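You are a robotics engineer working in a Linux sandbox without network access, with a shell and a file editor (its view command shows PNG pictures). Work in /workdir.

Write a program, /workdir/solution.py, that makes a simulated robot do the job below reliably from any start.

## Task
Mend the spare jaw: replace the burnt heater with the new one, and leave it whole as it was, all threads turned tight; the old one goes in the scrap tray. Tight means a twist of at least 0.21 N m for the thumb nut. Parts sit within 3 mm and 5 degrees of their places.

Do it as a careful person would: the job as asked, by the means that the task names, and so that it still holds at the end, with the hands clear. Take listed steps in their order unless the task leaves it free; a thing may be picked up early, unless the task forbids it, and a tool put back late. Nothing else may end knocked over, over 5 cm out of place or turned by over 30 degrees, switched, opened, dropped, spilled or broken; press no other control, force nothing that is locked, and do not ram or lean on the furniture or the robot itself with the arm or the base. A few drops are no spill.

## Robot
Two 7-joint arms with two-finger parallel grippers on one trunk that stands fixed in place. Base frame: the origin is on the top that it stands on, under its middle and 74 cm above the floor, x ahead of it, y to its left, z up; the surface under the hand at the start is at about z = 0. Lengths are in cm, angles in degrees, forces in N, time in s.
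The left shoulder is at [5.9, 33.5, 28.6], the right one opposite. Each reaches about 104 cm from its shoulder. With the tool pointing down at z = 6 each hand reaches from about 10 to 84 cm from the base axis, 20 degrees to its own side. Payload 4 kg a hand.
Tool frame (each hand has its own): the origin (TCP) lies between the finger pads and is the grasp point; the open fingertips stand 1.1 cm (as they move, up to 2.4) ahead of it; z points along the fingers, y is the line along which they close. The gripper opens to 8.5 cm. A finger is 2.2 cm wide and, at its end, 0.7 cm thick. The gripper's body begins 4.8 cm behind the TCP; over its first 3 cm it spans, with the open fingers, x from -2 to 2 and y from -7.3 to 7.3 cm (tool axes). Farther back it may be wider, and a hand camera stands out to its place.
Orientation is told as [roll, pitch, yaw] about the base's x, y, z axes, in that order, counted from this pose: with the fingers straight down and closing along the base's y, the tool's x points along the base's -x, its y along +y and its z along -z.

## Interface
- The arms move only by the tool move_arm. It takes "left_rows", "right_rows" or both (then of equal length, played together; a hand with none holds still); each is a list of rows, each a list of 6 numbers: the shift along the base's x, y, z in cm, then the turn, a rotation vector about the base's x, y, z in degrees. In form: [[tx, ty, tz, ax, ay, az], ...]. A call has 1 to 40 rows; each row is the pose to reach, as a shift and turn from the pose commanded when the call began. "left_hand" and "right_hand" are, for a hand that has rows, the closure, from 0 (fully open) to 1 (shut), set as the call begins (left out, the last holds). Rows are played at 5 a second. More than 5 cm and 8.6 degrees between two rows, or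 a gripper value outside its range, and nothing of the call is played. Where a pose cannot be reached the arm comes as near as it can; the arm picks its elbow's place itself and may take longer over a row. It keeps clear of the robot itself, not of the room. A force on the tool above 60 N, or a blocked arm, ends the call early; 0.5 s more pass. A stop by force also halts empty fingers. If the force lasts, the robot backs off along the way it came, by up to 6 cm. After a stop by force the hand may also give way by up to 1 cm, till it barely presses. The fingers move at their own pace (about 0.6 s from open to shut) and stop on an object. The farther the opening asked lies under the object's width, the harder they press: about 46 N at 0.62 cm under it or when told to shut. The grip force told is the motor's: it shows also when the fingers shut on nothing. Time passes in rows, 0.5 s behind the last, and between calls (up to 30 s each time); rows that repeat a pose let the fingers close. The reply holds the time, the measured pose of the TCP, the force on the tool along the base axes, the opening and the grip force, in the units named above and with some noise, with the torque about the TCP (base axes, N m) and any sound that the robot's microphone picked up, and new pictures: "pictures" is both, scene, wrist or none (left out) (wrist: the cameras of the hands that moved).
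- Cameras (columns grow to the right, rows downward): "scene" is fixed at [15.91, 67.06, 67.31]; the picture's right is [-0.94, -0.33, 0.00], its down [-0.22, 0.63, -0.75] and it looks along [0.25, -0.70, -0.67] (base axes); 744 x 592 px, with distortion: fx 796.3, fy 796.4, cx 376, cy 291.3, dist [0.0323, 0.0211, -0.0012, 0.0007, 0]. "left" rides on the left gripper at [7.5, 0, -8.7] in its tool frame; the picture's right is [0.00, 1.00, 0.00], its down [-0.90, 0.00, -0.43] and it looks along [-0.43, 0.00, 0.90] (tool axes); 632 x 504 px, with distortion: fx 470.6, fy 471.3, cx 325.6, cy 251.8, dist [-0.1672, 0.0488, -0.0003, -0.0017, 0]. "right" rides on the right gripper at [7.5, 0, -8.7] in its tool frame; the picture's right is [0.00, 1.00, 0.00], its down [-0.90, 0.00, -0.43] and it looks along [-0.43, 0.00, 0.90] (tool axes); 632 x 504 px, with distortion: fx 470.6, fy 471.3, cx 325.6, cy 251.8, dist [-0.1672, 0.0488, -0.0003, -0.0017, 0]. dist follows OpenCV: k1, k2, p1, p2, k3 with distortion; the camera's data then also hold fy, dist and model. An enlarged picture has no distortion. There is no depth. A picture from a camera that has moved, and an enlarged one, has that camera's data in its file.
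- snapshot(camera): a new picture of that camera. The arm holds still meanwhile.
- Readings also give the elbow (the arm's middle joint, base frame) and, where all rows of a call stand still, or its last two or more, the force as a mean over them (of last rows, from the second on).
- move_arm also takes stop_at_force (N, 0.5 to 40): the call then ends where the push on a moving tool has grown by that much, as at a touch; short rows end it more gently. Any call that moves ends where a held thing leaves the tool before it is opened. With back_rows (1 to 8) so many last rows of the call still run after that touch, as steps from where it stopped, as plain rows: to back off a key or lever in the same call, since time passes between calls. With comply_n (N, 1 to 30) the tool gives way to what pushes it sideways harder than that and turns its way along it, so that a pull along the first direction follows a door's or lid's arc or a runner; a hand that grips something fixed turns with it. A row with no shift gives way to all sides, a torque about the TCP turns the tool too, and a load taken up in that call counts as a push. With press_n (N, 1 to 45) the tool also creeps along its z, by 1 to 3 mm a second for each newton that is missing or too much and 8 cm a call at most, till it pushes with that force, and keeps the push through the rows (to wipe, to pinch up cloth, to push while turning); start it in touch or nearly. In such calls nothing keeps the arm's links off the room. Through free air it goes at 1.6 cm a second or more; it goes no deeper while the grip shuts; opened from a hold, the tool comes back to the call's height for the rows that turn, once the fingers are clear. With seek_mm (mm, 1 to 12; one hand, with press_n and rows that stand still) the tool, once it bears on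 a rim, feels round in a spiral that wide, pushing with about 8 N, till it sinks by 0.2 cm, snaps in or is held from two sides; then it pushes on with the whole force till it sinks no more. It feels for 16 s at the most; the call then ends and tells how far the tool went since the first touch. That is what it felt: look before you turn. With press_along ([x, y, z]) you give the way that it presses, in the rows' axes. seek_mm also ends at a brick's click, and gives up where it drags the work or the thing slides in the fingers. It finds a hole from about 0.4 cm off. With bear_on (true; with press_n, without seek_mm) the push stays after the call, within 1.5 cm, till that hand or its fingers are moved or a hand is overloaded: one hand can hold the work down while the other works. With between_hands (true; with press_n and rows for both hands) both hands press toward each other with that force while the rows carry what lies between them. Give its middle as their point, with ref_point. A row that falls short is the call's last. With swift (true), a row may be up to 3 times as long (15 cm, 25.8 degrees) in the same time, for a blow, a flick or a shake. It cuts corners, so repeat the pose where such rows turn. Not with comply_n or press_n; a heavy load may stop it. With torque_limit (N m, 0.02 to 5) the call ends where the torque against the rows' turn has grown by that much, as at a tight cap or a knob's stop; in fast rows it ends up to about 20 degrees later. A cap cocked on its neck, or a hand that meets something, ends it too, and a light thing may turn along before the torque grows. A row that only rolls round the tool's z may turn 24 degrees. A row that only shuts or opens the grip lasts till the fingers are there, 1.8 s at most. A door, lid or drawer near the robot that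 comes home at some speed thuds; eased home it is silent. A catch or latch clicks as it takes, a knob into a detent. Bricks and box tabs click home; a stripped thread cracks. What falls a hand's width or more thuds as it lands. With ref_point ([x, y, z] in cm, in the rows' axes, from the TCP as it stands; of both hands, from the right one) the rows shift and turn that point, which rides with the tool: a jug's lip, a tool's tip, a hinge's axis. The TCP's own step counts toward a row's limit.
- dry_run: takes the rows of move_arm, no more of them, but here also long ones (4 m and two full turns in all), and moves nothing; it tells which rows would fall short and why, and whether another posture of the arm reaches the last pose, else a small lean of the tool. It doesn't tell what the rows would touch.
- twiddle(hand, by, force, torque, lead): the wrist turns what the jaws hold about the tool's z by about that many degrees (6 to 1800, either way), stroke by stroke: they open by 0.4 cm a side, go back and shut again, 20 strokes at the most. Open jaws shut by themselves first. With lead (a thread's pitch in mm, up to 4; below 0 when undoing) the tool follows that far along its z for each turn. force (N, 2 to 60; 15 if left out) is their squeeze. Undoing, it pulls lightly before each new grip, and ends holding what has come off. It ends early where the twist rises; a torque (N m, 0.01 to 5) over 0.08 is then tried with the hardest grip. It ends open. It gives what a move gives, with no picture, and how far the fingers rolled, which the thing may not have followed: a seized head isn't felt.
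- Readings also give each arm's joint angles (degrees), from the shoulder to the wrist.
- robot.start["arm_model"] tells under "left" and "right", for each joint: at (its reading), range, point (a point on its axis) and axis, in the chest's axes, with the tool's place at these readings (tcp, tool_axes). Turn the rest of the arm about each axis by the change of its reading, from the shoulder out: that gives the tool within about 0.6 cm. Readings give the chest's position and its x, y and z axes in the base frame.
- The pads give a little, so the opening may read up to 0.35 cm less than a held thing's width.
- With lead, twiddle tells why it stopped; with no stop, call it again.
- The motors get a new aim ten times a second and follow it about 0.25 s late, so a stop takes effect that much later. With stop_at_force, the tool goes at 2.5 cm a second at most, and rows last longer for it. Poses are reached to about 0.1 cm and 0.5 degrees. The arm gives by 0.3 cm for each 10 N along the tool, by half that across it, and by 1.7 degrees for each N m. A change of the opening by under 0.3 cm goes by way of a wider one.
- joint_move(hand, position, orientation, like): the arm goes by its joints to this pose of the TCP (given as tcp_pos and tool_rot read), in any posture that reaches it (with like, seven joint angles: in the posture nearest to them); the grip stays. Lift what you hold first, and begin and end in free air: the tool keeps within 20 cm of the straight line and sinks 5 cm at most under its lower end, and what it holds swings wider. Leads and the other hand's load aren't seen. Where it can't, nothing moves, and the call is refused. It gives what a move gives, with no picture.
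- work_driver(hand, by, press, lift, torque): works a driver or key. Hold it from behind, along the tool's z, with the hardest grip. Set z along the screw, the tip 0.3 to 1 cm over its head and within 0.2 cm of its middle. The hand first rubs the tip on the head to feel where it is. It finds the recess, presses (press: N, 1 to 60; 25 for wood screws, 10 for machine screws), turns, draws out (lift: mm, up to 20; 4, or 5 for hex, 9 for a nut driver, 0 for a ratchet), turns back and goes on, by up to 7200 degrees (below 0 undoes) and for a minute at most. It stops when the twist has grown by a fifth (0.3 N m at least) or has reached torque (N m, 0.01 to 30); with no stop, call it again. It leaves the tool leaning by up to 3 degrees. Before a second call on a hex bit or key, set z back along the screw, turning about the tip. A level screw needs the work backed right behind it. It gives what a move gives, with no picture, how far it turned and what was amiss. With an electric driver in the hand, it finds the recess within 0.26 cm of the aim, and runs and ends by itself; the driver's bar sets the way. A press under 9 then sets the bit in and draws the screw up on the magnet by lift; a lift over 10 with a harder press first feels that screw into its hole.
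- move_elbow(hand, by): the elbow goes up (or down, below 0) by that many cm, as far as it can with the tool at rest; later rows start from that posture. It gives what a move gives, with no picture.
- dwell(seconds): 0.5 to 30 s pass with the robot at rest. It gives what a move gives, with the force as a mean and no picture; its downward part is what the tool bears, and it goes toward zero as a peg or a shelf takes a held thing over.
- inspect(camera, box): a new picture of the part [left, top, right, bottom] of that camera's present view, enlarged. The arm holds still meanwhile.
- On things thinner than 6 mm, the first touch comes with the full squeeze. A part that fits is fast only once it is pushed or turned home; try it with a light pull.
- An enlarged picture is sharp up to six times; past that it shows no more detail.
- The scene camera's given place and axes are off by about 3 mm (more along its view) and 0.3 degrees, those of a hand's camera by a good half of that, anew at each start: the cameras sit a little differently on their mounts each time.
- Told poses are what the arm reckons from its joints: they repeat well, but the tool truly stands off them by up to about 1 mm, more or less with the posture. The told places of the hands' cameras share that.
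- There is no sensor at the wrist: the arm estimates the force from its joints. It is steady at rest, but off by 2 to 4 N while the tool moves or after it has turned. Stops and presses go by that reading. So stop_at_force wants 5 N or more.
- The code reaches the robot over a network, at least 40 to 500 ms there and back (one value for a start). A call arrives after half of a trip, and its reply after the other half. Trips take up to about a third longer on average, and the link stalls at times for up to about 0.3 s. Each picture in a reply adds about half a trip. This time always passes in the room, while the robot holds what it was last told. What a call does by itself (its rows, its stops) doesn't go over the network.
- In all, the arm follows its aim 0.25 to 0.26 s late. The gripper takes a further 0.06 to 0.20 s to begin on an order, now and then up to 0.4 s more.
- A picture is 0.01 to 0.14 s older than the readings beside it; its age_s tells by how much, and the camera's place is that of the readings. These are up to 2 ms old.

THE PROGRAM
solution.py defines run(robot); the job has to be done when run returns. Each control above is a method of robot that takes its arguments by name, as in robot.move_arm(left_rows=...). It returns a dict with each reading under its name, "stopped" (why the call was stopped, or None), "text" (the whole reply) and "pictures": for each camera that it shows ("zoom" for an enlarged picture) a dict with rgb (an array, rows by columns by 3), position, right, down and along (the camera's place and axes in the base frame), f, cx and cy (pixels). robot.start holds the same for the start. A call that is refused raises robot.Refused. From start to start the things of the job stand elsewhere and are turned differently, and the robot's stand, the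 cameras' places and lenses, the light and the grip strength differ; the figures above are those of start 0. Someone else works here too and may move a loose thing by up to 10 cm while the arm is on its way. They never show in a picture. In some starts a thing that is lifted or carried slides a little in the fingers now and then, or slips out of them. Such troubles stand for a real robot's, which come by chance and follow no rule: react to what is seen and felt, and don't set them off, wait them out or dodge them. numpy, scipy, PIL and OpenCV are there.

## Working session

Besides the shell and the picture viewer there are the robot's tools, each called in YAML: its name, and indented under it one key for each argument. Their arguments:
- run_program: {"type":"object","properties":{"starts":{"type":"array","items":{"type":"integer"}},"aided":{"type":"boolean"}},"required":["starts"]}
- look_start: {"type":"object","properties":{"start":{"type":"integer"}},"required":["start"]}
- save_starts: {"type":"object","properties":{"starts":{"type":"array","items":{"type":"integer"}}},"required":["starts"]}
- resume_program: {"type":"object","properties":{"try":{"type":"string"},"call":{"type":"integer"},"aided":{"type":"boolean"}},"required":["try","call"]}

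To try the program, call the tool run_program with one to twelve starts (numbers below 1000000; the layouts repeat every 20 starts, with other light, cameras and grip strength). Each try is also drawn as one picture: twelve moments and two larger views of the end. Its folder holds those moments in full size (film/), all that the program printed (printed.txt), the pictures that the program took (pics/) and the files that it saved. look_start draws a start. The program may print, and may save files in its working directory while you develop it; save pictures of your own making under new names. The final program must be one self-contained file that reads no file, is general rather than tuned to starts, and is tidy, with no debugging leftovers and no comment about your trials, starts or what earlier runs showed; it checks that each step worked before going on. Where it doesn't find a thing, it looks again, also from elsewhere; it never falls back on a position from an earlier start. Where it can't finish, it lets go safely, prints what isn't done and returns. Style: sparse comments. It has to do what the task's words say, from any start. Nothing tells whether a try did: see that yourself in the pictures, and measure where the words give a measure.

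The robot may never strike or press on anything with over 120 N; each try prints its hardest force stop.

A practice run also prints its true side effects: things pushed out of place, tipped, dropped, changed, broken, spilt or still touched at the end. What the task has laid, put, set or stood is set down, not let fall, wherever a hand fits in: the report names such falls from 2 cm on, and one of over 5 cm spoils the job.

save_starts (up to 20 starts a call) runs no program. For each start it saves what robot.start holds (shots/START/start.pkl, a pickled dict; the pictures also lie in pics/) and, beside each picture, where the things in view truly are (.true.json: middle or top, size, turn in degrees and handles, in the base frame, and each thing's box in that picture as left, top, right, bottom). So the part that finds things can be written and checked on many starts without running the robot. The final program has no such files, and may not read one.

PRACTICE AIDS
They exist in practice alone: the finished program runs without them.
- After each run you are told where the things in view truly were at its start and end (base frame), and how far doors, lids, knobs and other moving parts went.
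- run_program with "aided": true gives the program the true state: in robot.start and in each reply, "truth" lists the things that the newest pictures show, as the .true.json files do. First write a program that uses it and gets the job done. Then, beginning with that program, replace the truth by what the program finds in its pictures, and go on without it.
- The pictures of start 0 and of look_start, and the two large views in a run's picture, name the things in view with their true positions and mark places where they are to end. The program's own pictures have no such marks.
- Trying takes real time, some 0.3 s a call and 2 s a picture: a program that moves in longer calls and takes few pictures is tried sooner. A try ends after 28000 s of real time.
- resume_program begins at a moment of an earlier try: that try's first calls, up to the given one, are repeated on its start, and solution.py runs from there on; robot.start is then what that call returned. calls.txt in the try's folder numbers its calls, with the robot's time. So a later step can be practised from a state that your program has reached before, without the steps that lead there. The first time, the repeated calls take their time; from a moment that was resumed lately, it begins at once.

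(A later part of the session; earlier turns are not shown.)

```bash
cd /workdir; cat src/job.py | sed -n 420,660p
```

```text
        for aim in dict.fromkeys([BENCH if place == ASTRAY and goal == SEAT else goal, BENCH]):
            plans, grasps = self.pick_plans(part, aim)
            plan = self.approach(plans, kind.opening)
            if plan:
                break
        else:
            self.doubt(part)
            raise Mishap("no way to take it was found")
        arm, self.grasp, self.rescuing = self.arm, grasps[plan.index], place == ASTRAY
        part.home = turned(part.home, (self.grasp.pose - part.pose)[3] * (kind is BAR))
        self.put(part, place, [*self.grasp.pose[:3], plan.route[1, 3], self.grasp.pose[4]])
        if place == BENCH and not self.line_up(part):
            return
        down = hand_poses(part.pose, self.grasp.hold)
        try:
            self.close_on(part, down)
        except Mishap:
            arm.planner.failures.append(down)
            self.doubt(part)
            raise
        if kind is NUT and place == SEAT:
            self.unscrew(part)
        arm.load = part
        self.put(part, HAND)
        for pose, step in zip(self.grasp.way_up(arm.pose), (2.0 if place == BENCH else 0.5, 2.0)):
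            arm.go(pose, step)

    def doubt(self, part):
        """Have a part looked for again, unless it can only be in its seat."""
        if part.place == ASTRAY:
            self.misses.append(part.pose)
        if part.place != SEAT:
            part.place = LOST

    def line_up(self, part):
        """Watch a part from ever closer till it lies still under the hand. False if it has moved far."""
        arm, planned = self.arm, part.pose
        for attempt in range(6):
            before = part.pose
            view = arm.look()
            if not self.sight(part, view, before[:2], 12):
                self.put(part, LOST)
                return False
            if np.abs((part.pose - planned)[[0, 1, 3]] / [1.5, 1.5, 10]).max() > 1:
                self.room.carve(view)
                return False
            arm.go(self.grasp.way_up(hand_poses(part.pose, self.grasp.hold))[0])
            if attempt and np.abs((part.pose - before)[[0, 1, 3]] / [0.2, 0.2, 2]).max() < 1:
                return True
        return False

    def close_on(self, part, down):
        arm = self.arm
        arm.go(self.grasp.way_up(down)[0])
        if arm.lower(down[2], 0.4, 9) > down[2] + 0.3:
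            raise Mishap("the fingers met something on the way down")
        arm.go(down)
        arm.grip(0)
        if not arm.grips(part, LOOSELY if self.rescuing else 0.35):
            raise Mishap("the fingers did not close on it")

    def check_hold(self, part):
        """See how the part sits in the fingers. False if it cannot be made out there."""
        view, hold = self.arm.look(), self.grasp.hold
        tool, tcp = view.tool
        rot, origin = tool @ tool_axes(0, hold[3]).T, tcp + tool @ hold[:3]
        (along, _, up, pitch, _), quality = fit_held(view, part.kind, rot, origin)
        if quality < 0.45:
            return False
        if abs(up) < 0.15 and abs(pitch) < 2.5:
            ray = (view.position - origin) @ rot - UP * part.kind.half[2]
            along, up, pitch = along - up * ray[0] / ray[2], 0.0, 0.0
        self.grasp.hold = hold + [*(rot @ [along, 0, up] @ tool), -pitch]
        return True

    def deliver(self, part, goal):
        """Carry the held part to the goal, or else to the bench. Tells whether it is at the goal."""
        plan = self.approach(self.delivery_plans(part, goal))
        if plan and goal == SEAT:
            if self.fit(part, np.r_[part.home[:3], plan.route[1, 3], 0]):
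                return self.verify_seat(part)
            plan = None
        place = goal if plan else BENCH
        plan = plan or self.approach(self.delivery_plans(part, BENCH))
        if not plan:
            raise Mishap("no place to set it down was found")
        self.set_down(part, place, plan.route[1])
        return part.place == goal

    def let_go(self, part, place, pose):
        self.arm.load = None
        self.put(part, place, pose)
        self.arm.grip(part.kind.opening)

    def set_down(self, part, place, down):
        arm, grasp = self.arm, self.grasp
        pose = np.r_[down[:3] + tool_axes(*down[3:]) @ grasp.hold[:3], down[3], grasp.end]
        seen = grasp.end == 0 and abs(grasp.hold[3]) < 40 and self.check_hold(part)
        down = hand_poses(pose, grasp.hold)
        arm.go(at_height(down, down[2] + (1.2 if seen else 3.0) + 2.5 * (place == TRAY)))
        if arm.lower(down[2] - (0.35 if seen else 0.7), 0.18) > down[2] + (0.8 if seen else 2.0):
            arm.planner.failures.append(down)
            self.room.note(object(), [Box(pose[[0, 1, 3]], (1.0, 1.0), 0.5)])
            raise Mishap("something is in the way where it was to be set down")
        self.let_go(part, place, pose)
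        arm.go(at_height(arm.pose, grasp.level))
        if place == TRAY:
            self.verify_tray(part)
        elif self.rescuing or not self.sight(part, arm.look(), pose[:2], 12):
            self.find(part)
            if turns_left(part.kind, part.pose[4]) == 0 and part.pose[2] < part.kind.rest() + 0.3:
                self.put(part, BENCH, pose_at(part.pose[[0, 1, 3]], part.kind.rest()))

    def verify_tray(self, part):
        place, quality = fit_part(self.measure_tray(), part.kind, part.pose[[0, 1, 3]], part.pose[2], 1.0)
        if quality < 0.4 or not self.in_tray(place):
            self.put(part, LOST)

    # Work on the jaw

    def fit(self, part, pose):
        """Lower the held part into its seat, feeling about a little if it does not go in."""
        arm, kind = self.arm, part.kind
        entry = kind.seat + 1.0 if kind is HEATER else STUD_TOP + 0.5 + kind.rest()
        for nudge in [(0, 0)] * (kind is NUT) + NUDGES:
            if not self.check_hold(part):
                return False
            seated = hand_poses(pose + [*axes(pose[3]) @ [*nudge, 0], 0, 0], self.grasp.hold)
            above = at_height(seated, seated[2] + entry - kind.seat)
            arm.go(at_height(above, arm.pose[2]))
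            arm.go(above)
            if kind is NUT:
                if self.start_thread(above):
                    return self.tighten(part, pose)
            elif arm.lower(seated[2] - 0.25) < seated[2] + 0.2:
                self.let_go(part, SEAT, pose)
                return True
            arm.go(at_height(arm.pose, above[2]), 0.5)
        return False

    def verify_seat(self, part):
        arm = self.arm
        arm.go(at_height(arm.pose, arm.pose[2] + 1.5))
        (along, across, up, pitch, _), quality = fit_held(arm.look(), part.kind, axes(part.pose[3]), part.pose[:3])
        arm.go(at_height(arm.pose, CARRY))
        if not (quality > 0.3 and np.hypot(along, across) < 0.4 and up < 0.3 and abs(pitch) < 5):
            self.put(part, LOST)
        return part.place == SEAT

    def is_caught(self, lift):
        """Pull at the nut in the fingers; tells whether a thread holds it."""
        arm = self.arm
        start = arm.pose
        arm.move(at_height(start, start[2] + lift), 0.2)
        if arm.lag < 0.22:
            return False
        arm.move(start, 0.2)
        return True

    def unscrew(self, part):
        arm = self.arm
        start = arm.pose
        for stroke in range(1, 21):
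            risen = at_height(start, start[2] + LEAD * min(stroke, 13))
            arm.twist(turned(risen, STROKE), 0.4, opening=0)
            if not arm.grips(part):
                raise Mishap("it is no longer in the fingers")
            if arm.lag < 0.25 and not self.is_caught(0.4):
                return
            arm.twist(risen, opening=3.8)
        raise Mishap("it does not come off its stud")

    def start_thread(self, above):
        arm = self.arm
        arm.lower(above[2] - 1.2, 0.1, 6)
        arm.twist(turned(arm.pose, -STROKE), -0.25, wait=0)
        return self.is_caught(0.6)

    def is_tight(self):
        arm = self.arm
        arm.call("twiddle", hand=arm.side, by=45, force=30, lead=1.25, torque=0.33)
        arm.sync()
        return "torque asked" in arm.reply["text"]

    def tighten(self, part, pose):
        """Run a started nut down its stud, stroke by stroke, and turn it tight."""
        arm = self.arm
        self.let_go(part, SEAT, pose)
        start = hand_poses(pose, hold_for(NUT, 0, 0, 0, 0, NUT.bite))
        for stroke in range(24):
            level = at_height(start, start[2] + LEAD * max(11 - stroke, 0))
            arm.twist(level, opening=3.8)
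            arm.grip(0)
            if not arm.grips(part):
                raise Mishap("the fingers did not close on it")
            free = arm.twist(turned(level, -STROKE), -LEAD, wait=0, torque_limit=0.25)
            if (not free or stroke > 12) and self.is_tight() and self.is_tight():
                return True
        raise Mishap("it does not get tight")

    # The job

    def work(self, steps):
        """Do the job; each step is struck off the list once it is done."""
        self.survey()
        self.choose_main()
        self.measure_jaw()
        self.measure_tray()
        moves = [([*self.nuts, *self.sleeves, self.bar], BENCH), ([self.burnt], TRAY), ([self.heater], SEAT),
                 ([self.bar, *self.sleeves], SEAT), (self.nuts, SEAT)]
        for parts, goal in moves:
            for part in parts:
                self.bring(part, goal)
            steps.pop(0)

    def finish(self):
        """Set down whatever is still in the hand, and take the hands away."""
        self.back_off()
        if self.arm.load:
            self.bring(self.arm.load, BENCH)
        self.arm.park()


def run(robot):
    steps = ["take the jaw apart", "put the burnt heater in the scrap tray", "fit the new heater",
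             "put the bar and the sleeves back", "tighten both thumb nuts"]
    job = Job(robot)
    for stage in (lambda: job.work(steps), job.finish):
        try:
            stage()
        except Mishap as mishap:
            print(f"Stopped: {mishap}.")
    print(f"Not done: {'; '.join(steps)}." if steps else "The jaw is mended.")
```

```bash
cd /workdir; cat src/head.py src/view.py src/edges.py src/things.py
```

```text
"""Replace the burnt heater of the spare sealing jaw.

Lengths are in cm and angles in degrees, in the robot's base frame. What stands flat on the bench
has a place (x, y, yaw). A part or a hand has a pose (x, y, z, yaw, pitch); at pitch 0 a part is
the right way up and a hand points down.
"""
from copy import copy
from dataclasses import dataclass, replace
from itertools import chain, islice, product

import cv2
import numpy as np
from scipy import ndimage
from scipy.optimize import least_squares
from scipy.spatial.distance import cdist
from scipy.spatial.transform import Rotation

UP = np.array([0.0, 0.0, 1.0])
DOWN = np.diag([-1.0, 1.0, -1.0])


class Mishap(Exception):
    """A step did not go as it should."""


def sin(angle):
    return np.sin(np.radians(angle))


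def cos(angle):
    return np.cos(np.radians(angle))


def unit(vectors):
    return vectors / (np.linalg.norm(vectors, axis=-1, keepdims=True) + 1e-12)


def turn(vector):
    return Rotation.from_rotvec(vector, degrees=True).as_matrix()


def turn_between(a, b):
    return Rotation.from_matrix(b @ np.swapaxes(a, -1, -2)).as_rotvec(degrees=True)


def axes(yaw, pitch=0.0, roll=0.0):
    angles = np.stack(np.broadcast_arrays(roll, pitch, yaw), -1)
    return Rotation.from_euler("xyz", angles.reshape(-1, 3), degrees=True).as_matrix().reshape(*angles.shape, 3)


def tool_axes(yaw, pitch):
    return axes(yaw, pitch) @ DOWN


def wrap(angle, period=360.0):
    return (angle + period / 2) % period - period / 2


def ramp(values, low, high):
    return np.clip((values - low) / (high - low), 0, 1)


def at_height(poses, z):
    poses = np.array(poses, float)
    poses[..., 2] = z
    return poses


def turned(poses, yaw, pitch=0.0):
    return poses + np.multiply.outer(yaw, [0, 0, 0, 1, 0]) + np.multiply.outer(pitch, [0, 0, 0, 0, 1])


def pose_at(places, z, pitch=0.0):
    places = np.asarray(places, float)
    return turned(np.concatenate([at_height(places, z), 0 * places[..., :2]], -1), places[..., 2], pitch)


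def frame(place, z=0.0):
    return axes(place[2]), at_height(place, z)


class View:
    """A picture with its camera. `mount` corrects the camera's told place and axes."""

    def __init__(self, picture, mount=None, opening=None):
        self.rgb = np.asarray(picture["rgb"], np.float32)[..., :3]
        self.smooth = cv2.GaussianBlur(self.rgb, (0, 0), 0.8)
        self.opening, self.tool = opening, None
        self.size = np.array(self.rgb.shape[1::-1])
        self.told_position = np.array(picture["position"], float)
        told = np.array([picture["right"], picture["down"], picture["along"]])
        self.told_axes = Rotation.from_matrix(told).as_matrix()
        self.focal = np.array([picture["f"], picture.get("fy", picture["f"])])
        self.centre = np.array([picture["cx"], picture["cy"]])
        self.dist = picture.get("dist", np.zeros(5))
        self.set_mount(np.zeros(6) if mount is None else mount)
        self.sort_colours()

    def sort_colours(self):
        """Rate each pixel, from 0 to 1, as lit, green table top, red, surely bare, and yellow."""
        red, green, blue = np.log(self.smooth + 6).transpose(2, 0, 1)
        tint = np.stack([green - red, green - blue, green])
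        greenish = (tint[0] > 0.15) & (tint[1] > 0) & (tint[1] < 0.4)
        usual = np.median(tint[:, greenish], 1) if greenish.mean() > 0.02 else np.array([0.32, 0.2, 4.7])
        over_red, over_blue, light = tint - usual[:, None, None].astype(np.float32)
        self.lit = ramp(light, -1.1, -0.8)
        self.table = ramp(over_red, -0.22, -0.14) * ramp(-np.abs(over_blue), -0.3, -0.2)
        self.red = ramp(-over_red, 0.6, 0.75) * ramp(-over_blue, -0.1, 0.05)
        self.bare = np.maximum(self.table * ramp(over_red, -0.12, -0.06), self.red)
        self.yellow = ramp(over_blue, 0.4, 0.6) * ramp(-over_red, 0.3, 0.4)

    def set_mount(self, mount):
        self.position = self.told_position + mount[:3] @ self.told_axes
        self.axes = turn(mount[3:]) @ self.told_axes

    def project(self, points):
        local = (points - self.position) @ self.axes.T
        depth = np.maximum(local[..., 2], 1e-3)
        x, y = local[..., 0] / depth, local[..., 1] / depth
        k1, k2, p1, p2, k3 = self.dist
        r2 = np.minimum(x * x + y * y, 2.0)
        gain = 1 + r2 * (k1 + r2 * (k2 + r2 * k3))
        u = x * gain + 2 * p1 * x * y + p2 * (r2 + 2 * x * x)
        v = y * gain + 2 * p2 * x * y + p1 * (r2 + 2 * y * y)
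        return np.clip(np.stack([u, v], -1) * self.focal + self.centre, -1e4, 1e4)

    def sample(self, image, pixels, outside=0.0):
        """Values of an image at a 2-D array of pixels."""
        return cv2.remap(image, pixels.astype(np.float32), None, cv2.INTER_LINEAR,
                         borderMode=cv2.BORDER_CONSTANT, borderValue=(outside,) * 3)

    def sees(self, points):
        """Which points lie in the picture and not behind the fingers."""
        pixels = self.project(points)
        inside = ((pixels > 4) & (pixels < self.size - 5)).all(-1)
        if self.opening is None:
            return inside
        side, low = np.moveaxis((pixels - self.centre) / self.focal, -1, 0)
        beyond = np.abs(side) - 0.039 * self.opening
        return inside & ~((beyond > -0.01) & (low > 0.07) & (beyond < 0.12 + 1.2 * (low - 0.07)))


@dataclass
class Edges:
    """Points on a thing's edges in its own frame, with the way that the edges run.

    Level outlines run anticlockwise. `sign` tells whether the picture gets redder (1) or less
    red (-1) outwards; 0 is any change.
    """
    points: np.ndarray
    tangents: np.ndarray
    sign: np.ndarray

    def __add__(self, other):
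        return Edges(*(np.concatenate([a, b]) for a, b in zip(vars(self).values(), vars(other).values())))

    def only(self, keep):
        return Edges(self.points[keep], self.tangents[keep], self.sign[keep])

    def facing(self, eye):
        """How far the eye stands outside each point of a level outline."""
        return ((eye - self.points) * np.cross(self.tangents, UP)).sum(1)

    def in_view(self, view, rot, origin):
        """The points in the base frame, their pixels, and the direction across the edge in the picture."""
        points = self.points @ rot.T + origin
        pixels = view.project(points)
        along = view.project(points + 0.01 * self.tangents @ rot.T) - pixels
        return points, pixels, unit(along[:, ::-1] * [-1, 1])


def lines(starts, ends, step=0.2, sign=0, least=8):
    points, tangents = [], []
    for start, end in zip(np.array(starts, float), np.array(ends, float)):
        length = np.linalg.norm(end - start)
        trim = min(0.2, length / 8)
        run = np.linspace(trim, length - trim, int(max(least, (length - 2 * trim) / step)))[:, None]
        points.append(start + run * unit(end - start))
        tangents.append(0 * run + unit(end - start))
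    return Edges(np.vstack(points), np.vstack(tangents), np.full(sum(map(len, points)), sign))


def corners(half_x, half_y, z, centre=(0, 0)):
    return np.array([[1, 1, 0], [-1, 1, 0], [-1, -1, 0], [1, -1, 0]]) * [half_x, half_y, 0] + [*centre, z]


def loop(points, step=0.2, sign=0):
    return lines(points, np.roll(points, -1, 0), step, sign)


def circle(radius, z, centre=(0, 0), count=48):
    spokes = axes(np.linspace(0, 360, count, endpoint=False))
    return Edges(spokes[..., 0] * radius + [*centre, z], spokes[..., 1], np.zeros(count, int))


def hidden(points, eye, boxes):
    """Which points have one of the boxes (low corner, high corner) between them and the eye."""
    ray = eye - points
    ray = np.where(np.abs(ray) < 1e-9, 1e-9, ray)
    result = np.zeros(len(points), bool)
    for box in boxes:
        a, b = (np.array(box)[:, None] - points) / ray
        enter, leave = np.minimum(a, b).max(1), np.maximum(a, b).min(1)
        result |= (enter < leave) & (leave > 0) & (enter < 1)
    return result


def match_edges(view, edges, rot, origin, reach):
    """For each edge point in sight, the nearby pixel on a picture edge that runs the same way."""
    points, pixels, normals = edges.in_view(view, rot, origin)
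    steps = np.arange(-reach - 1, reach + 1.1, 0.5)
    profile = view.sample(view.smooth, pixels[:, None] + normals[:, None] * steps[:, None])
    slope = profile[:, 2:] - profile[:, :-2]
    signed = edges.sign[:, None] * (slope[..., 0] - slope[..., 1])
    strength = np.where(edges.sign[:, None] == 0, np.linalg.norm(slope, axis=2), signed)
    steps = steps[1:-1]
    peaks = (strength[:, 1:-1] >= strength[:, 2:]) & (strength[:, 1:-1] > strength[:, :-2])
    rating = peaks * np.sqrt(np.maximum(strength[:, 1:-1], 0)) * np.exp(-0.5 * (steps[1:-1] / reach) ** 2)
    best, rows = rating.argmax(1) + 1, np.arange(len(points))
    before, peak, after = (strength[rows, best + k] for k in (-1, 0, 1))
    offset = steps[best] + 0.25 * (before - after) / np.minimum(before - 2 * peak + after, -1e-6)
    seen = view.sees(points)
    weight = np.where(rating.max(1) > 0, np.clip((peak - 2) / 6, 0, 1), 0)
    return edges.points[seen], (pixels + normals * offset[:, None])[seen], normals[seen], weight[seen]


def fit_edges(targets, guess, spread, reaches, tolerance=1.0):
    """Adjust some values till the edges of each target (view, shape, place) meet those of its picture.

    `place(values, view)` gives the shape's pose. Returns the values and the share of edge points that fit.
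    """
    values = guess = np.array(guess, float)

    def misses(values, matches):
        parts = []
        for (view, _, place), (points, pixels, normals, _) in zip(targets, matches):
            rot, origin = place(values, view)
            parts.append(((view.project(points @ rot.T + origin) - pixels) * normals).sum(1))
        return np.concatenate(parts)

    for reach in reaches:
        matches = []
        for view, shape, place in targets:
            rot, origin = place(values, view)
            matches.append(match_edges(view, shape((view.position - origin) @ rot), rot, origin, reach))
        weight = np.concatenate([match[3] for match in matches])
        if len(weight) < 12:
            return values, 0.0

        def cost(values):
            miss = misses(values, matches) * 4 / reach
            return np.r_[weight * np.sign(miss) * np.sqrt(np.log1p(miss ** 2)), (values - guess) / spread]

        values = least_squares(cost, values, x_scale=spread, max_nfev=15).x
    return values, float(np.mean(weight * (np.abs(misses(values, matches)) < tolerance)))


STUD = 6.2
STUD_TOP = 8.3
PLATE_HALF = (11.5, 5.24)
TRAY_HALF = (8.0, 5.5)
TRAY_FLOOR = 0.5


@dataclass(eq=False)
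class Kind:
    """A sort of loose part. Its frame has the origin in its middle and x along its length.

    `seat` is the height of its middle on the jaw, `bite` how far over its underside the fingers end,
    `marks` are the holes, seams and ribs on its faces, `pitches` and `rolls` the ways in which it may lie.
    It has a `top` if it matters which way up it is.
    """
    name: str
    half: tuple
    seat: float
    bite: float
    opening: float
    marks: Edges
    pitches: tuple
    rolls: tuple = (0,)
    top: bool = False
    hub: tuple = ()
    dark: bool = False

    @property
    def round(self):
        return self.half[0] == self.half[1]

    def rest(self, pitch=0.0):
        """How high its middle is over its lowest point."""
        return self.half[0] * np.abs(sin(pitch)) + self.half[2] * np.abs(cos(pitch))

    def rim(self, half_x, half_y, z):
        return circle(half_x, z) if self.round else loop(corners(half_x, half_y, z), 0.3)

    def face(self, eye):
        """The edges that show best from above."""
        rim = self.rim(*self.half)
        if not (self.round or self.top):
            rim.points[(np.abs(rim.tangents[:, 0]) < 0.5) & (rim.facing(eye) > 0.5), 2] *= -1
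        return rim + self.marks.only(self.marks.points[:, 2] == self.half[2])

    def outline(self, eye):
        """All the edges that can be seen from the eye."""
        half_x, half_y, top = self.half
        radius, neck = self.hub or (0, -top)
        blocks = [(half_x, half_y, neck, top)] + [(radius, radius, -top, neck)] * bool(self.hub)
        edges = self.marks
        for half_x, half_y, low, high in blocks:
            sides = unit(np.cross(eye, UP)) * [[half_x], [-half_x]] if self.round else corners(half_x, half_y, 0)
            edges += self.rim(half_x, half_y, low) + self.rim(half_x, half_y, high)
            edges += lines(at_height(sides, low), at_height(sides, high))
        x, y, z = (edges.points + np.multiply.outer([0.1, 0.3, 0.6, 1.0, 1.5], unit(eye - edges.points))).T
        behind = np.zeros(len(x), bool)
        for half_x, half_y, low, high in blocks:
            beside = np.hypot(x, y) - half_x if self.round else np.maximum(np.abs(x) - half_x, np.abs(y) - half_y)
            behind |= (np.max([beside, low - z, z - high], 0) < -0.02).any(1)
        return edges.only(~behind)


def bore(radius, half_height, x=0.0):
    return circle(radius, half_height, (x, 0), 28) + circle(radius, -half_height, (x, 0), 28)


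RIBS = lines(*[[(x, y, 1.0) for y in (-1.12, -0.48, -0.08, 0.48, 1.12)] for x in (-4.6, 4.6)], step=0.6)
BAR_MARKS = bore(0.45, 0.9, STUD) + bore(0.45, 0.9, -STUD) + RIBS + loop(corners(4.7, 0.88, -0.9), 0.3)
SEAMS = loop(corners(0.8, 0.76, 3.7)[:, ::-1]) + loop(corners(0.8, 0.76, -3.7)[:, ::-1])
LEANS = tuple(range(-56, 57, 8))

NUT = Kind("thumb nut", (1.47, 1.47, 0.8), 8.2, 0.2, 4.2, bore(0.43, 0.8), (0, 25, 55, 90, 125, 155, 180),
           top=True, hub=(0.9, -0.2))
SLEEVE = Kind("spacer sleeve", (1.05, 1.05, 0.8), 6.6, 0.45, 3.6, bore(0.47, 0.8), (0, 25, 55, 90))
BAR = Kind("crimp bar", (7.5, 1.5, 0.9), 4.9, 0.25, 4.4, BAR_MARKS, (*LEANS, 90), (0, 45, -45, 90), top=True)
BAR_ON_EDGE = replace(BAR, half=(7.5, 0.9, 1.5), top=False)
HEATER = Kind("new heater", (4.5, 0.76, 0.8), 4.3, 0.55, 3.0, SEAMS, LEANS, (0, 45))
BURNT = replace(HEATER, name="burnt heater", bite=0.6, dark=True)

JAW_BLOCKS = [((-8.25, -2.45, 0), (8.25, 2.45, 3.9)), ((-2.7, 2.5, 0), (2.7, 4.7, 3.0)),
              ((-7.7, -1.7, 4), (7.7, 1.7, 6.1)),
              ((-STUD - 1.6, -1.6, 5), (-STUD + 1.6, 1.6, 9.1)), ((STUD - 1.6, -1.6, 5), (STUD + 1.6, 1.6, 9.1))]


def jaw_edges(eye):
    """The fixed edges of the jaw: its red plate, the label on it and the brass body."""
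    plate = loop(corners(*PLATE_HALF, 0.74, (0, 0.24)), sign=-1)
    plate.points[plate.facing(eye) > 0, 2] = 0
    body = loop(corners(8.29, 2.51, 4.0), sign=1)
    edges = plate + loop(corners(7.53, 0.715, 0.79, (0, -3.92)), sign=1) + body.only(body.facing(eye) < 0)
    return edges.only(~hidden(edges.points, eye, JAW_BLOCKS))


def fingertip_edges(_):
    """The front and inner edges of the open fingertips, in the tool's frame."""
    ends = np.array([[(0.86, 4.355, 1.1), (-0.9, 4.28, 1.1)], [(0.86, 4.955, 1.1), (0.7, 4.28, 1.1)]])
    return lines(*ends, least=24) + lines(*ends * [1, -1, 1], least=24)
```

```bash
cd /workdir; cat src/find.py src/room.py src/arm.py
```

```text
def search(view, evidence, z, half, centre, radius, cell, band, is_round=False):
    """Where a level rectangle or disc of high evidence, with low evidence round it, best fits.

    Gives (score, x, y, yaw) for each fair fit, the best first; a perfect one scores 1.
    """
    span = np.arange(-radius - half[0] - band[1], radius + half[0] + band[1], cell)
    x, y = np.meshgrid(span + centre[0], span + centre[1])
    points = np.stack([x, y, np.full_like(x, z)], -1)
    plan = view.sample(evidence, view.project(points)) * view.sees(points)
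    count = int((np.hypot(*half) + band[1]) / cell) + 1
    u, v = np.meshgrid(*[np.arange(-count, count + 1) * cell] * 2)
    best, best_yaw = np.full(x.shape, -1.0), np.zeros(x.shape)
    for yaw in [0] if is_round else range(0, 180, 5):
        local = np.stack([u, v], -1) @ axes(yaw)[:2, :2]
        depth = np.hypot(u, v) - half[0] if is_round else (np.abs(local) - half).max(-1)
        inside, outside = depth < 0, (depth > band[0]) & (depth < band[1])
        kernel = (inside / inside.sum() - outside / outside.sum()) / 2
        score = cv2.filter2D(plan.astype(np.float32), -1, kernel, borderType=cv2.BORDER_CONSTANT)
        best_yaw[score > best] = yaw
        best = np.maximum(best, score)
    best[np.hypot(x - centre[0], y - centre[1]) > radius] = -1
    peaks = np.argwhere((best == ndimage.maximum_filter(best, int(3 / cell))) & (best > 0.3))
    return sorted(((best[i, j], x[i, j], y[i, j], best_yaw[i, j]) for i, j in peaks), reverse=True)


def snap(view, shape, guess, z, span, swing):
    """The place near a guess at which the shape lies on the most edges."""
    shifts = np.stack(np.meshgrid(*[np.linspace(-span, span, 21)] * 2, [0]), -1).reshape(-1, 1, 3)
    best = (-1.0, guess)
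    for yaw in guess[2] + np.arange(-swing, swing + 0.1):
        rot, origin = frame([*guess[:2], yaw], z)
        points, _, across = shape((view.position - origin) @ rot).in_view(view, rot, origin)
        pixels = view.project(points + shifts)
        slope = view.sample(view.smooth, pixels + across) - view.sample(view.smooth, pixels - across)
        strength = np.linalg.norm(slope, axis=2)
        score = (strength / (strength + 20) * view.sees(points + shifts)).mean(1)
        best = max(best, (score.max(), np.r_[guess[:2] + shifts[score.argmax(), 0, :2], yaw]), key=lambda b: b[0])
    return best[1]


def find_jaw(views, centre=(40, 0), radius=55):
    fits = [(None, 0.6)]
    for view in views:
        for score, *guess in search(view, view.red - view.table, 0.8, PLATE_HALF, centre, radius, 0.4, (0.4, 2.0))[:1]:
            for flip in (0, 180) if score > 0.45 else ():
                start = snap(view, jaw_edges, guess + UP * flip, 0.0, 1.0, 4)
                target = (view, jaw_edges, lambda values, _: frame(values))
                fits.append(fit_edges([target], start, np.array([1, 1, 3]), (8, 4, 2)))
    return max(fits, key=lambda fit: fit[1])[0]


def find_tray(views, centre=(40, 0), radius=55):
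    found, cell = [(0.6,)], 0.2 if radius < 20 else 0.4
    for view in views:
        found += search(view, view.yellow - view.table, 2.6, TRAY_HALF, centre, radius, cell, (0.2, 2.0))
    return np.array(max(found)[1:]) if len(max(found)) > 1 else None


def calibrate(views, jaw):
    """Fit the jaw's place and the camera's mount to views of the jaw taken with open fingers."""

    def placed(pose):
        def place(values, view):
            view.set_mount(values[3:])
            return pose or frame(values[:3])
        return place

    targets = [(view, jaw_edges, placed(None)) for view in views]
    spread = np.array([1, 1, 3] + [0.2] * 6)
    values, _ = fit_edges(targets, np.r_[jaw, np.zeros(6)], spread, (8, 4, 2))
    for view in views:
        unmasked = copy(view)
        unmasked.opening = None
        targets.append((unmasked, fingertip_edges, placed(view.tool)))
    values, quality = fit_edges(targets, values, spread, (8, 4, 2, 2))
    return values[:3], values[3:], quality


def part_candidates(view, kind, centre, radius):
    """Patches on the bench that have about the size of the part."""
    evidence = (1 - 2 * view.table) * (1 if kind.dark else view.lit)
    cell = 0.1 if kind.round and radius < 20 else 0.2
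    return search(view, evidence, 2 * kind.rest(), kind.half[:2], centre, radius, cell, (0.3, 1.1), kind.round)


def fit_part(view, kind, guess, z, span=0.6):
    """The place of an upright part near a guess, and how well it fits."""
    start = snap(view, kind.face, np.array(guess, float), z, span, 0 if kind.round else 4)
    spread = np.array([0.3, 0.3, 0.01 if kind.round else 3])
    place, quality = fit_edges([(view, kind.face, lambda values, _: frame(values, z))], start, spread, (3, 2, 2), 1.5)
    rot, origin = frame(place, z)
    in_sight = view.sees(kind.face(UP * 100).points @ rot.T + origin).mean()
    return place, quality * min(1.0, in_sight / 0.9)


def fit_held(view, kind, rot, origin):
    """How an upright part lies off its expected pose: (along, across, up, pitch, yaw) in its frame, and the fit."""
    start = snap(view, kind.face, at_height(origin, np.degrees(np.arctan2(rot[1, 0], rot[0, 0]))), origin[2], 0.5, 0)

    def place(values, _):
        return rot @ turn([0, values[3], values[4]]), origin + rot @ values[:3]

    guess = np.r_[(at_height(start, origin[2]) - origin) @ rot, 0, 0]
    spread = np.array([0.3, 0.1, 0.1, 1.0, 0.01 if kind.round else 0.5])
    return fit_edges([(view, kind.face, place)], guess, spread, (6, 3, 2), 1.5)


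def edge_maps(view):
    """For eight directions, how well an edge across that direction stands out near each pixel."""
    down, right = np.gradient(view.smooth, axis=(0, 1))
    slopes = np.array([np.linalg.norm(right * cos(a) + down * sin(a), axis=2) for a in np.arange(8) * 22.5])
    steepest = slopes.max(0)
    maps = (slopes > 0.93 * steepest) * ramp(steepest, 1.5, 8).astype(np.float32)
    maps = [cv2.GaussianBlur(cv2.dilate(layer, np.ones((3, 3))), (0, 0), 1.8) for layer in maps]
    return np.array([layer - 0.7 * cv2.GaussianBlur(layer, (0, 0), 8) for layer in maps])


def edge_scores(view, maps, kind, rot, origins):
    """How much of the part's outline would lie on edges of the picture, at each of these origins."""
    middle = origins.mean(0)
    edges = kind.outline((view.position - middle) @ rot)
    points, _, across = edges.only(slice(None, None, len(edges.sign) // 32 + 1)).in_view(view, rot, middle)
    way = np.rint(np.degrees(np.arctan2(across[:, 1], across[:, 0])) / 22.5).astype(int) % 8
    pixels = np.clip(view.project(points + (origins - middle)[:, None]) + 0.5, 0, view.size - 1).astype(int)
    return maps[way, pixels[..., 1], pixels[..., 0]].mean(1)


def rough_poses(views, kind, centre, radius, gap, cell=0.3):
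    """Poses in which the part would be borne, cover no bare bench and lie on edges in all views, the best first."""
    span = np.arange(-radius, radius, cell)
    grid = np.stack(np.meshgrid(span + centre[0], span + centre[1], np.arange(0.2, 10, cell), indexing="ij"), -1)
    points, gaps = grid.reshape(len(span), -1, 3), gap(grid)
    seen = [view.sees(points) for view in views]
    bare = sum(view.sample(view.bare, view.project(points)) * s for view, s in zip(views, seen))
    solid = (bare < np.minimum(sum(seen) - 1.2, 1.3)).reshape(gaps.shape) & (gaps > 0.05)
    cells = np.argwhere(solid & (np.indices(solid.shape).sum(0) % 2 < 1 + kind.round))
    drop = np.minimum(gaps, grid[..., 2])[tuple(cells.T)]
    solid = np.pad(solid, 30, constant_values=((1, 1), (1, 1), (0, 1)))
    probes = np.vstack([np.eye(3), -np.eye(3)]) * (np.array(kind.half) - 0.35) / cell
    maps, found = [edge_maps(view) for view in views], []
    for pitch, roll in product(kind.pitches, kind.rolls):
        borne = cells[drop < kind.rest(pitch) + 0.9 + 0.6 * bool(roll)]
        for yaw in range(0, 180, 6) if not kind.round else range(0, 360, 20) if pitch % 180 else [0]:
            rot, spots = axes(yaw, pitch, roll), borne
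            for probe in np.rint(probes @ rot.T).astype(int):
                spots = spots[solid[tuple((spots + 30 + probe).T)]]
            origins, scores = grid[tuple(spots.T)], np.zeros(len(spots))
            for view, layers, keep in zip(views, maps, (800, 200, 40, 30)) if len(spots) else ():
                scores += edge_scores(view, layers, kind, rot, origins)
                best = np.argsort(-scores)[:keep]
                origins, scores = origins[best], scores[best]
            found += [(score, (*origin, yaw, pitch, roll)) for score, origin in zip(scores, origins)]
    return np.array([pose for _, pose in sorted(found, reverse=True)])


def locate(views, kind, centre, radius, gap):
    """Search for a part that may lie in any way. `gap` tells how far points are from known things.

    Gives the likeliest poses, each with its roll added and with how well it fits, the best first.
    """
    poses, fits = rough_poses(views, kind, centre, radius, gap) if len(views) > 1 else [], []
    targets = [(view, kind.outline, lambda values, _: (axes(*values[3:]), values[:3])) for view in views]
    spread = np.array([0.4, 0.4, 0.4, 10, 10, 0.01 if kind.round else 10])
    while len(poses) and len(fits) < 36:
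        guesses = [poses[0], poses[0] * [1, 1, 1, 1, 1, -1] + [0, 0, 0, 0, 180, 0]][:1 + (kind is BAR)]
        for guess, roll in product(guesses, (0,) if kind.round else (0, -18, 18)):
            fits.append(fit_edges(targets, guess + [0, 0, 0, 0, 0, roll], spread, (6, 4, 2), 1.2))
        spines = axes(*poses[:, 3:].T)[..., 2 if kind.round else 0]
        alike = (np.abs(spines @ spines[0]) > cos(14)) & (poses[:, 5] == poses[0, 5])
        poses = poses[~alike | (cdist(poses[:1, :3], poses[:, :3])[0] > 0.9)]
    return sorted(fits, key=lambda fit: -fit[1])


@dataclass
class Box:
    """An upright box that stands on the bench."""
    place: np.ndarray
    half: tuple
    top: float

    def __post_init__(self):
        self.rot, self.origin = frame(self.place)

    def distance(self, points):
        beyond = np.abs((points - self.origin) @ self.rot) - [*self.half, self.top]
        return np.linalg.norm(np.maximum(beyond, 0), axis=-1)


def boxes_at(place, blocks):
    return [Box(place + axes(place[2]) @ [x, y, 0], half, top) for x, y, *half, top in blocks]


def jaw_boxes(place):
    """The plate, the brass body and the terminal block."""
    return boxes_at(place, [(0, 0.24, *PLATE_HALF, 0.8), (0, 0, 8.3, 2.5, 4.0), (0, 3.6, 2.7, 1.1, 3.0)])


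def tray_boxes(place):
    x, y = np.array(TRAY_HALF) - 0.2
    walls = [(side * x, 0, 0.2, y, 3.0) for side in (-1, 1)] + [(0, side * y, x, 0.2, 3.0) for side in (-1, 1)]
    return boxes_at(place, [(0, 0, x, y, TRAY_FLOOR), *walls])


def part_box(kind, pose):
    return Box(pose[[0, 1, 3]], (kind.rest(pose[4] + 90), kind.half[1]), pose[2] + kind.rest(pose[4]))


class Room:
    """What stands round the arms: boxes for known things, and a height map for the rest.

    The map starts high and is carved down wherever a picture shows bare bench.
    """
    CORNER = np.array([-25.0, -70.0, 0.0])
    UNSEEN = 30

    def __init__(self):
        self.cells = np.moveaxis(np.mgrid[:130, :141, :1], 0, -1)[:, :, 0] + self.CORNER
        self.height = np.full(self.cells.shape[:2], self.UNSEEN)
        self.things = {"mast": [Box(np.array([-1.8, 0, 0]), (9.5, 2.9), 11.5), Box(np.zeros(3), (4.6, 4.6), 7.0)]}
        self.back, self.wall = np.zeros(3), np.inf
        self.field = None

    def note(self, owner, boxes):
        self.things[owner] = boxes
        self.field = None

    def carve(self, view):
        bare = cv2.erode(view.table, np.ones((3, 3), np.uint8))
        for level in range(0, self.UNSEEN, 2):
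            points = self.cells + UP * level
            free = (view.sample(bare, view.project(points)) > 0.8) & view.sees(points)
            self.height[free] = np.minimum(self.height[free], level)
        self.field = None

    def put_wall(self, back):
        """Take a wall to stand where the bench ends in this direction."""
        self.back, self.wall = back, np.percentile(self.cells[self.height == 0] @ back, 99.5) - 3

    def gap_to_things(self, points, without=()):
        boxes = chain(*(boxes for owner, boxes in self.things.items() if owner not in without))
        return np.min([box.distance(points) for box in boxes], 0)

    def gaps(self, points, fingers, floor, spared):
        """How far each point is from everything.

        Points of the fingers may come near the bench, the spared things and whatever is lower than their floor.
        """
        if self.field is None:
            height = ndimage.grey_opening(np.where(self.gap_to_things(self.cells) < 2.0, 0, self.height), 3)
            height[height <= 2] = -1
            self.field = ndimage.distance_transform_edt(np.arange(self.UNSEEN + 15) > height[..., None])
        gaps = ndimage.map_coordinates(self.field, np.moveaxis(points - self.CORNER, -1, 0), order=1, mode="nearest")
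        gaps = np.minimum(gaps, self.wall - points @ self.back)
        for owner, boxes in self.things.items():
            for box in boxes:
                rows = points[..., 2].min(1) < box.top + 6
                exempt = fingers & ((floor[rows, None] > box.top) | (owner in spared))
                gaps[rows] = np.where(exempt, gaps[rows], np.minimum(gaps[rows], box.distance(points[rows])))
        return np.where(fingers, gaps, np.minimum(gaps, points[..., 2]))

    def spots(self, part, near, yaws, length):
        """Places on bare bench for a part, with the free width round each."""
        breadth = part.kind.half[1]
        bare = ndimage.grey_opening(self.height, 2) == 0
        free = np.minimum(ndimage.distance_transform_edt(bare), self.gap_to_things(self.cells, [part]))
        cells = self.cells[::2, ::2].reshape(-1, 3)
        cells = cells[np.linalg.norm(cells[:, :2] - near, axis=1) < 32]
        places = np.vstack([at_height(cells, yaw) for yaw in yaws])
        along = np.stack([cos(places[:, 2]), sin(places[:, 2])])
        spine = places[:, :2].T[..., None] + along[..., None] * np.linspace(-1, 1, 7) * max(length - breadth, 0)
        width = ndimage.map_coordinates(free, spine - self.CORNER[:2, None, None], order=1).min(1) - breadth
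        return places[width > 2.5], width[width > 2.5]


LOOSELY = 1.3


class Arm:
    """One arm, with its camera and the pose that it was last told to take."""

    def __init__(self, robot, side, room):
        self.robot, self.side, self.reply = robot, side, robot.start
        self.sign = 1 if side == "left" else -1
        both = [Joints(robot.start["arm_model"][name], robot.start) for name in ("left", "right")[::self.sign]]
        self.planner = Planner(*both, self.sign, room)
        view = View(robot.start["pictures"][side])
        self.camera_axes, self.camera_place = view.told_axes @ self.rot, (view.told_position - self.tcp) @ self.rot
        self.mount = np.zeros(6)
        self.parked = False
        self.load = None
        self.sync()

    def reading(self, name):
        return np.array(self.reply[f"{self.side}_{name}"], float)

    @property
    def tcp(self):
        return self.reading("tcp_pos")

    @property
    def rot(self):
        return Rotation.from_euler("xyz", self.reading("tool_rot"), degrees=True).as_matrix() @ DOWN

    @property
    def joints(self):
        return self.reading("joint angles")

    @property
    def width(self):
        return float(self.reading("grip_width"))

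    @property
    def lag(self):
        """How far the hand is held below the height that it was told."""
        return self.aim[2] - self.tcp[2]

    @property
    def pose(self):
        _, pitch, yaw = Rotation.from_matrix(self.aim_rot @ DOWN).as_euler("xyz", degrees=True)
        rough = self.planner.azimuth(self.aim) + 180 - self.sign * self.joints[6]
        return np.r_[self.aim, rough + wrap(yaw - rough), pitch]

    def grips(self, part, within=0.35):
        return abs(self.width - 2 * part.kind.half[1]) < within

    def sync(self):
        self.aim, self.aim_rot = self.tcp, self.rot

    def call(self, control, **arguments):
        try:
            self.reply = getattr(self.robot, control)(**arguments)
        except self.robot.Refused as refusal:
            raise Mishap(f"{control} was refused: {refusal}") from refusal

    def rows(self, poses):
        turns = turn_between(self.aim_rot, tool_axes(poses[:, 3], poses[:, 4]))
        for before, now in zip(turns, turns[1:]):
            if np.linalg.norm(now - before) > 180:
                now *= 1 - 360 / np.linalg.norm(now)
        return np.c_[poses[:, :3] - self.aim, turns]

    def play(self, poses, opening=None, **options):
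        """Run through the poses, one to a row. Tells whether the last one was reached without a stop."""
        if opening is not None:
            options[f"{self.side}_hand"] = float(np.clip(1 - opening / 8.6, 0, 1))
        self.call("move_arm", **{f"{self.side}_rows": self.rows(poses).tolist()}, **options)
        if "left the tool" in self.reply["text"]:
            self.sync()
            if self.load:
                raise Mishap("it left the fingers")
            return self.move(poses[-1], **options)
        if not self.reply["stopped"]:
            self.aim, self.aim_rot = poses[-1, :3].copy(), tool_axes(*poses[-1, 3:])
        elif "on the row's line" in self.reply["text"]:
            self.aim = at_height(self.aim, self.tcp[2])
        else:
            self.sync()
        if self.load and not self.grips(self.load, LOOSELY):
            raise Mishap("it is no longer in the fingers")
        return not self.reply["stopped"]

    def move(self, goal, step=4.0, **options):
        start = self.pose
        count = int(np.ceil(max(np.linalg.norm((goal - start)[:3]) / step, np.hypot(*(goal - start)[3:]) / 8, 1)))
        poses = np.linspace(start, goal, count + 1)[1:]
        calls = int(np.ceil(max(count / 40, np.hypot(*(goal - start)[3:]) / 175)))
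        return all(self.play(part, **options) for part in np.array_split(poses, calls))

    def go(self, goal, step=4.0, opening=None):
        """Move through free air, and make sure that the hand arrives."""
        if opening is None and np.abs(goal - self.pose).max() < 0.03:
            return
        for _ in range(3):
            if not self.move(goal, step, opening=opening):
                raise Mishap(f"the {self.side} arm was stopped on its way")
            miss, skew = self.tcp - self.aim, turn_between(self.aim_rot, self.rot)
            if np.linalg.norm(miss) < 0.2 and np.linalg.norm(skew) < 1.0:
                self.aim, self.aim_rot = self.aim + 0.3 * miss, turn(0.3 * skew) @ self.aim_rot
                return
            self.sync()
            if "out of reach" in self.reply["text"]:
                break
        raise Mishap(f"the {self.side} arm fell short of its goal")

    def grip(self, opening):
        self.play(self.pose[None], opening)

    def lower(self, z, step=0.14, force=7):
        """Go straight down by feel. Gives the height reached."""
        for _ in range(3):
            before = self.tcp[2]
            if self.move(at_height(self.pose, z), step, stop_at_force=force):
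                break
            if self.tcp[2] < z + 0.35 or self.tcp[2] > before - 0.1:
                break
        return self.tcp[2]

    def twist(self, goal, pull=0.0, wait=3, **options):
        """Roll the hand to a pose, after some still rows for the fingers. `pull` lifts it early on."""
        start = self.pose
        poses = np.linspace(start, goal, int(np.ceil(abs(goal[3] - start[3]) / 11.9)) + 2)[1:]
        poses[:, 2] += pull * np.minimum(np.arange(1, len(poses) + 1) / 3, 1)
        return self.play(np.vstack([np.tile(start, (wait, 1)), poses]), **options)

    def can_follow(self, route):
        legs = zip(np.vstack([self.pose, route]), route)
        poses = np.vstack([np.linspace(a, b, int(abs(b[3] - a[3]) / 60) + 2)[1:] for a, b in legs])
        reply = self.robot.dry_run(**{f"{self.side}_rows": self.rows(poses).tolist()})
        return "every row is in reach" in reply["text"]

    def swing(self, posture):
        """Draw the hand up and back, then go by the joints into another posture."""
        if self.tcp[2] < HIGH - 1:
            self.move(at_height(self.pose, max(self.pose[2], CARRY)))
            self.move(self.planner.ready(self.pose[None])[0])
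            if self.tcp[2] < HIGH - 8:
                self.sync()
                raise Mishap(f"the {self.side} hand cannot be drawn up")
        points, _, rot = self.planner.joints.frames(posture[None])
        orientation = Rotation.from_matrix(rot[0] @ DOWN).as_euler("xyz", degrees=True)
        self.call("joint_move", hand=self.side, position=points[0, 7].tolist(), orientation=orientation.tolist(),
                  like=posture.tolist())
        self.sync()
        self.parked = posture is PARKED

    def park(self):
        if not self.parked:
            self.swing(PARKED)

    def look(self):
        """A picture of the hand's camera, with the tool's pose at that moment."""
        view = View(self.robot.snapshot(camera=self.side)["pictures"][self.side], self.mount, self.width)
        rot = view.told_axes.T @ self.camera_axes
        view.tool = rot, view.told_position - rot @ self.camera_place
        return view
```

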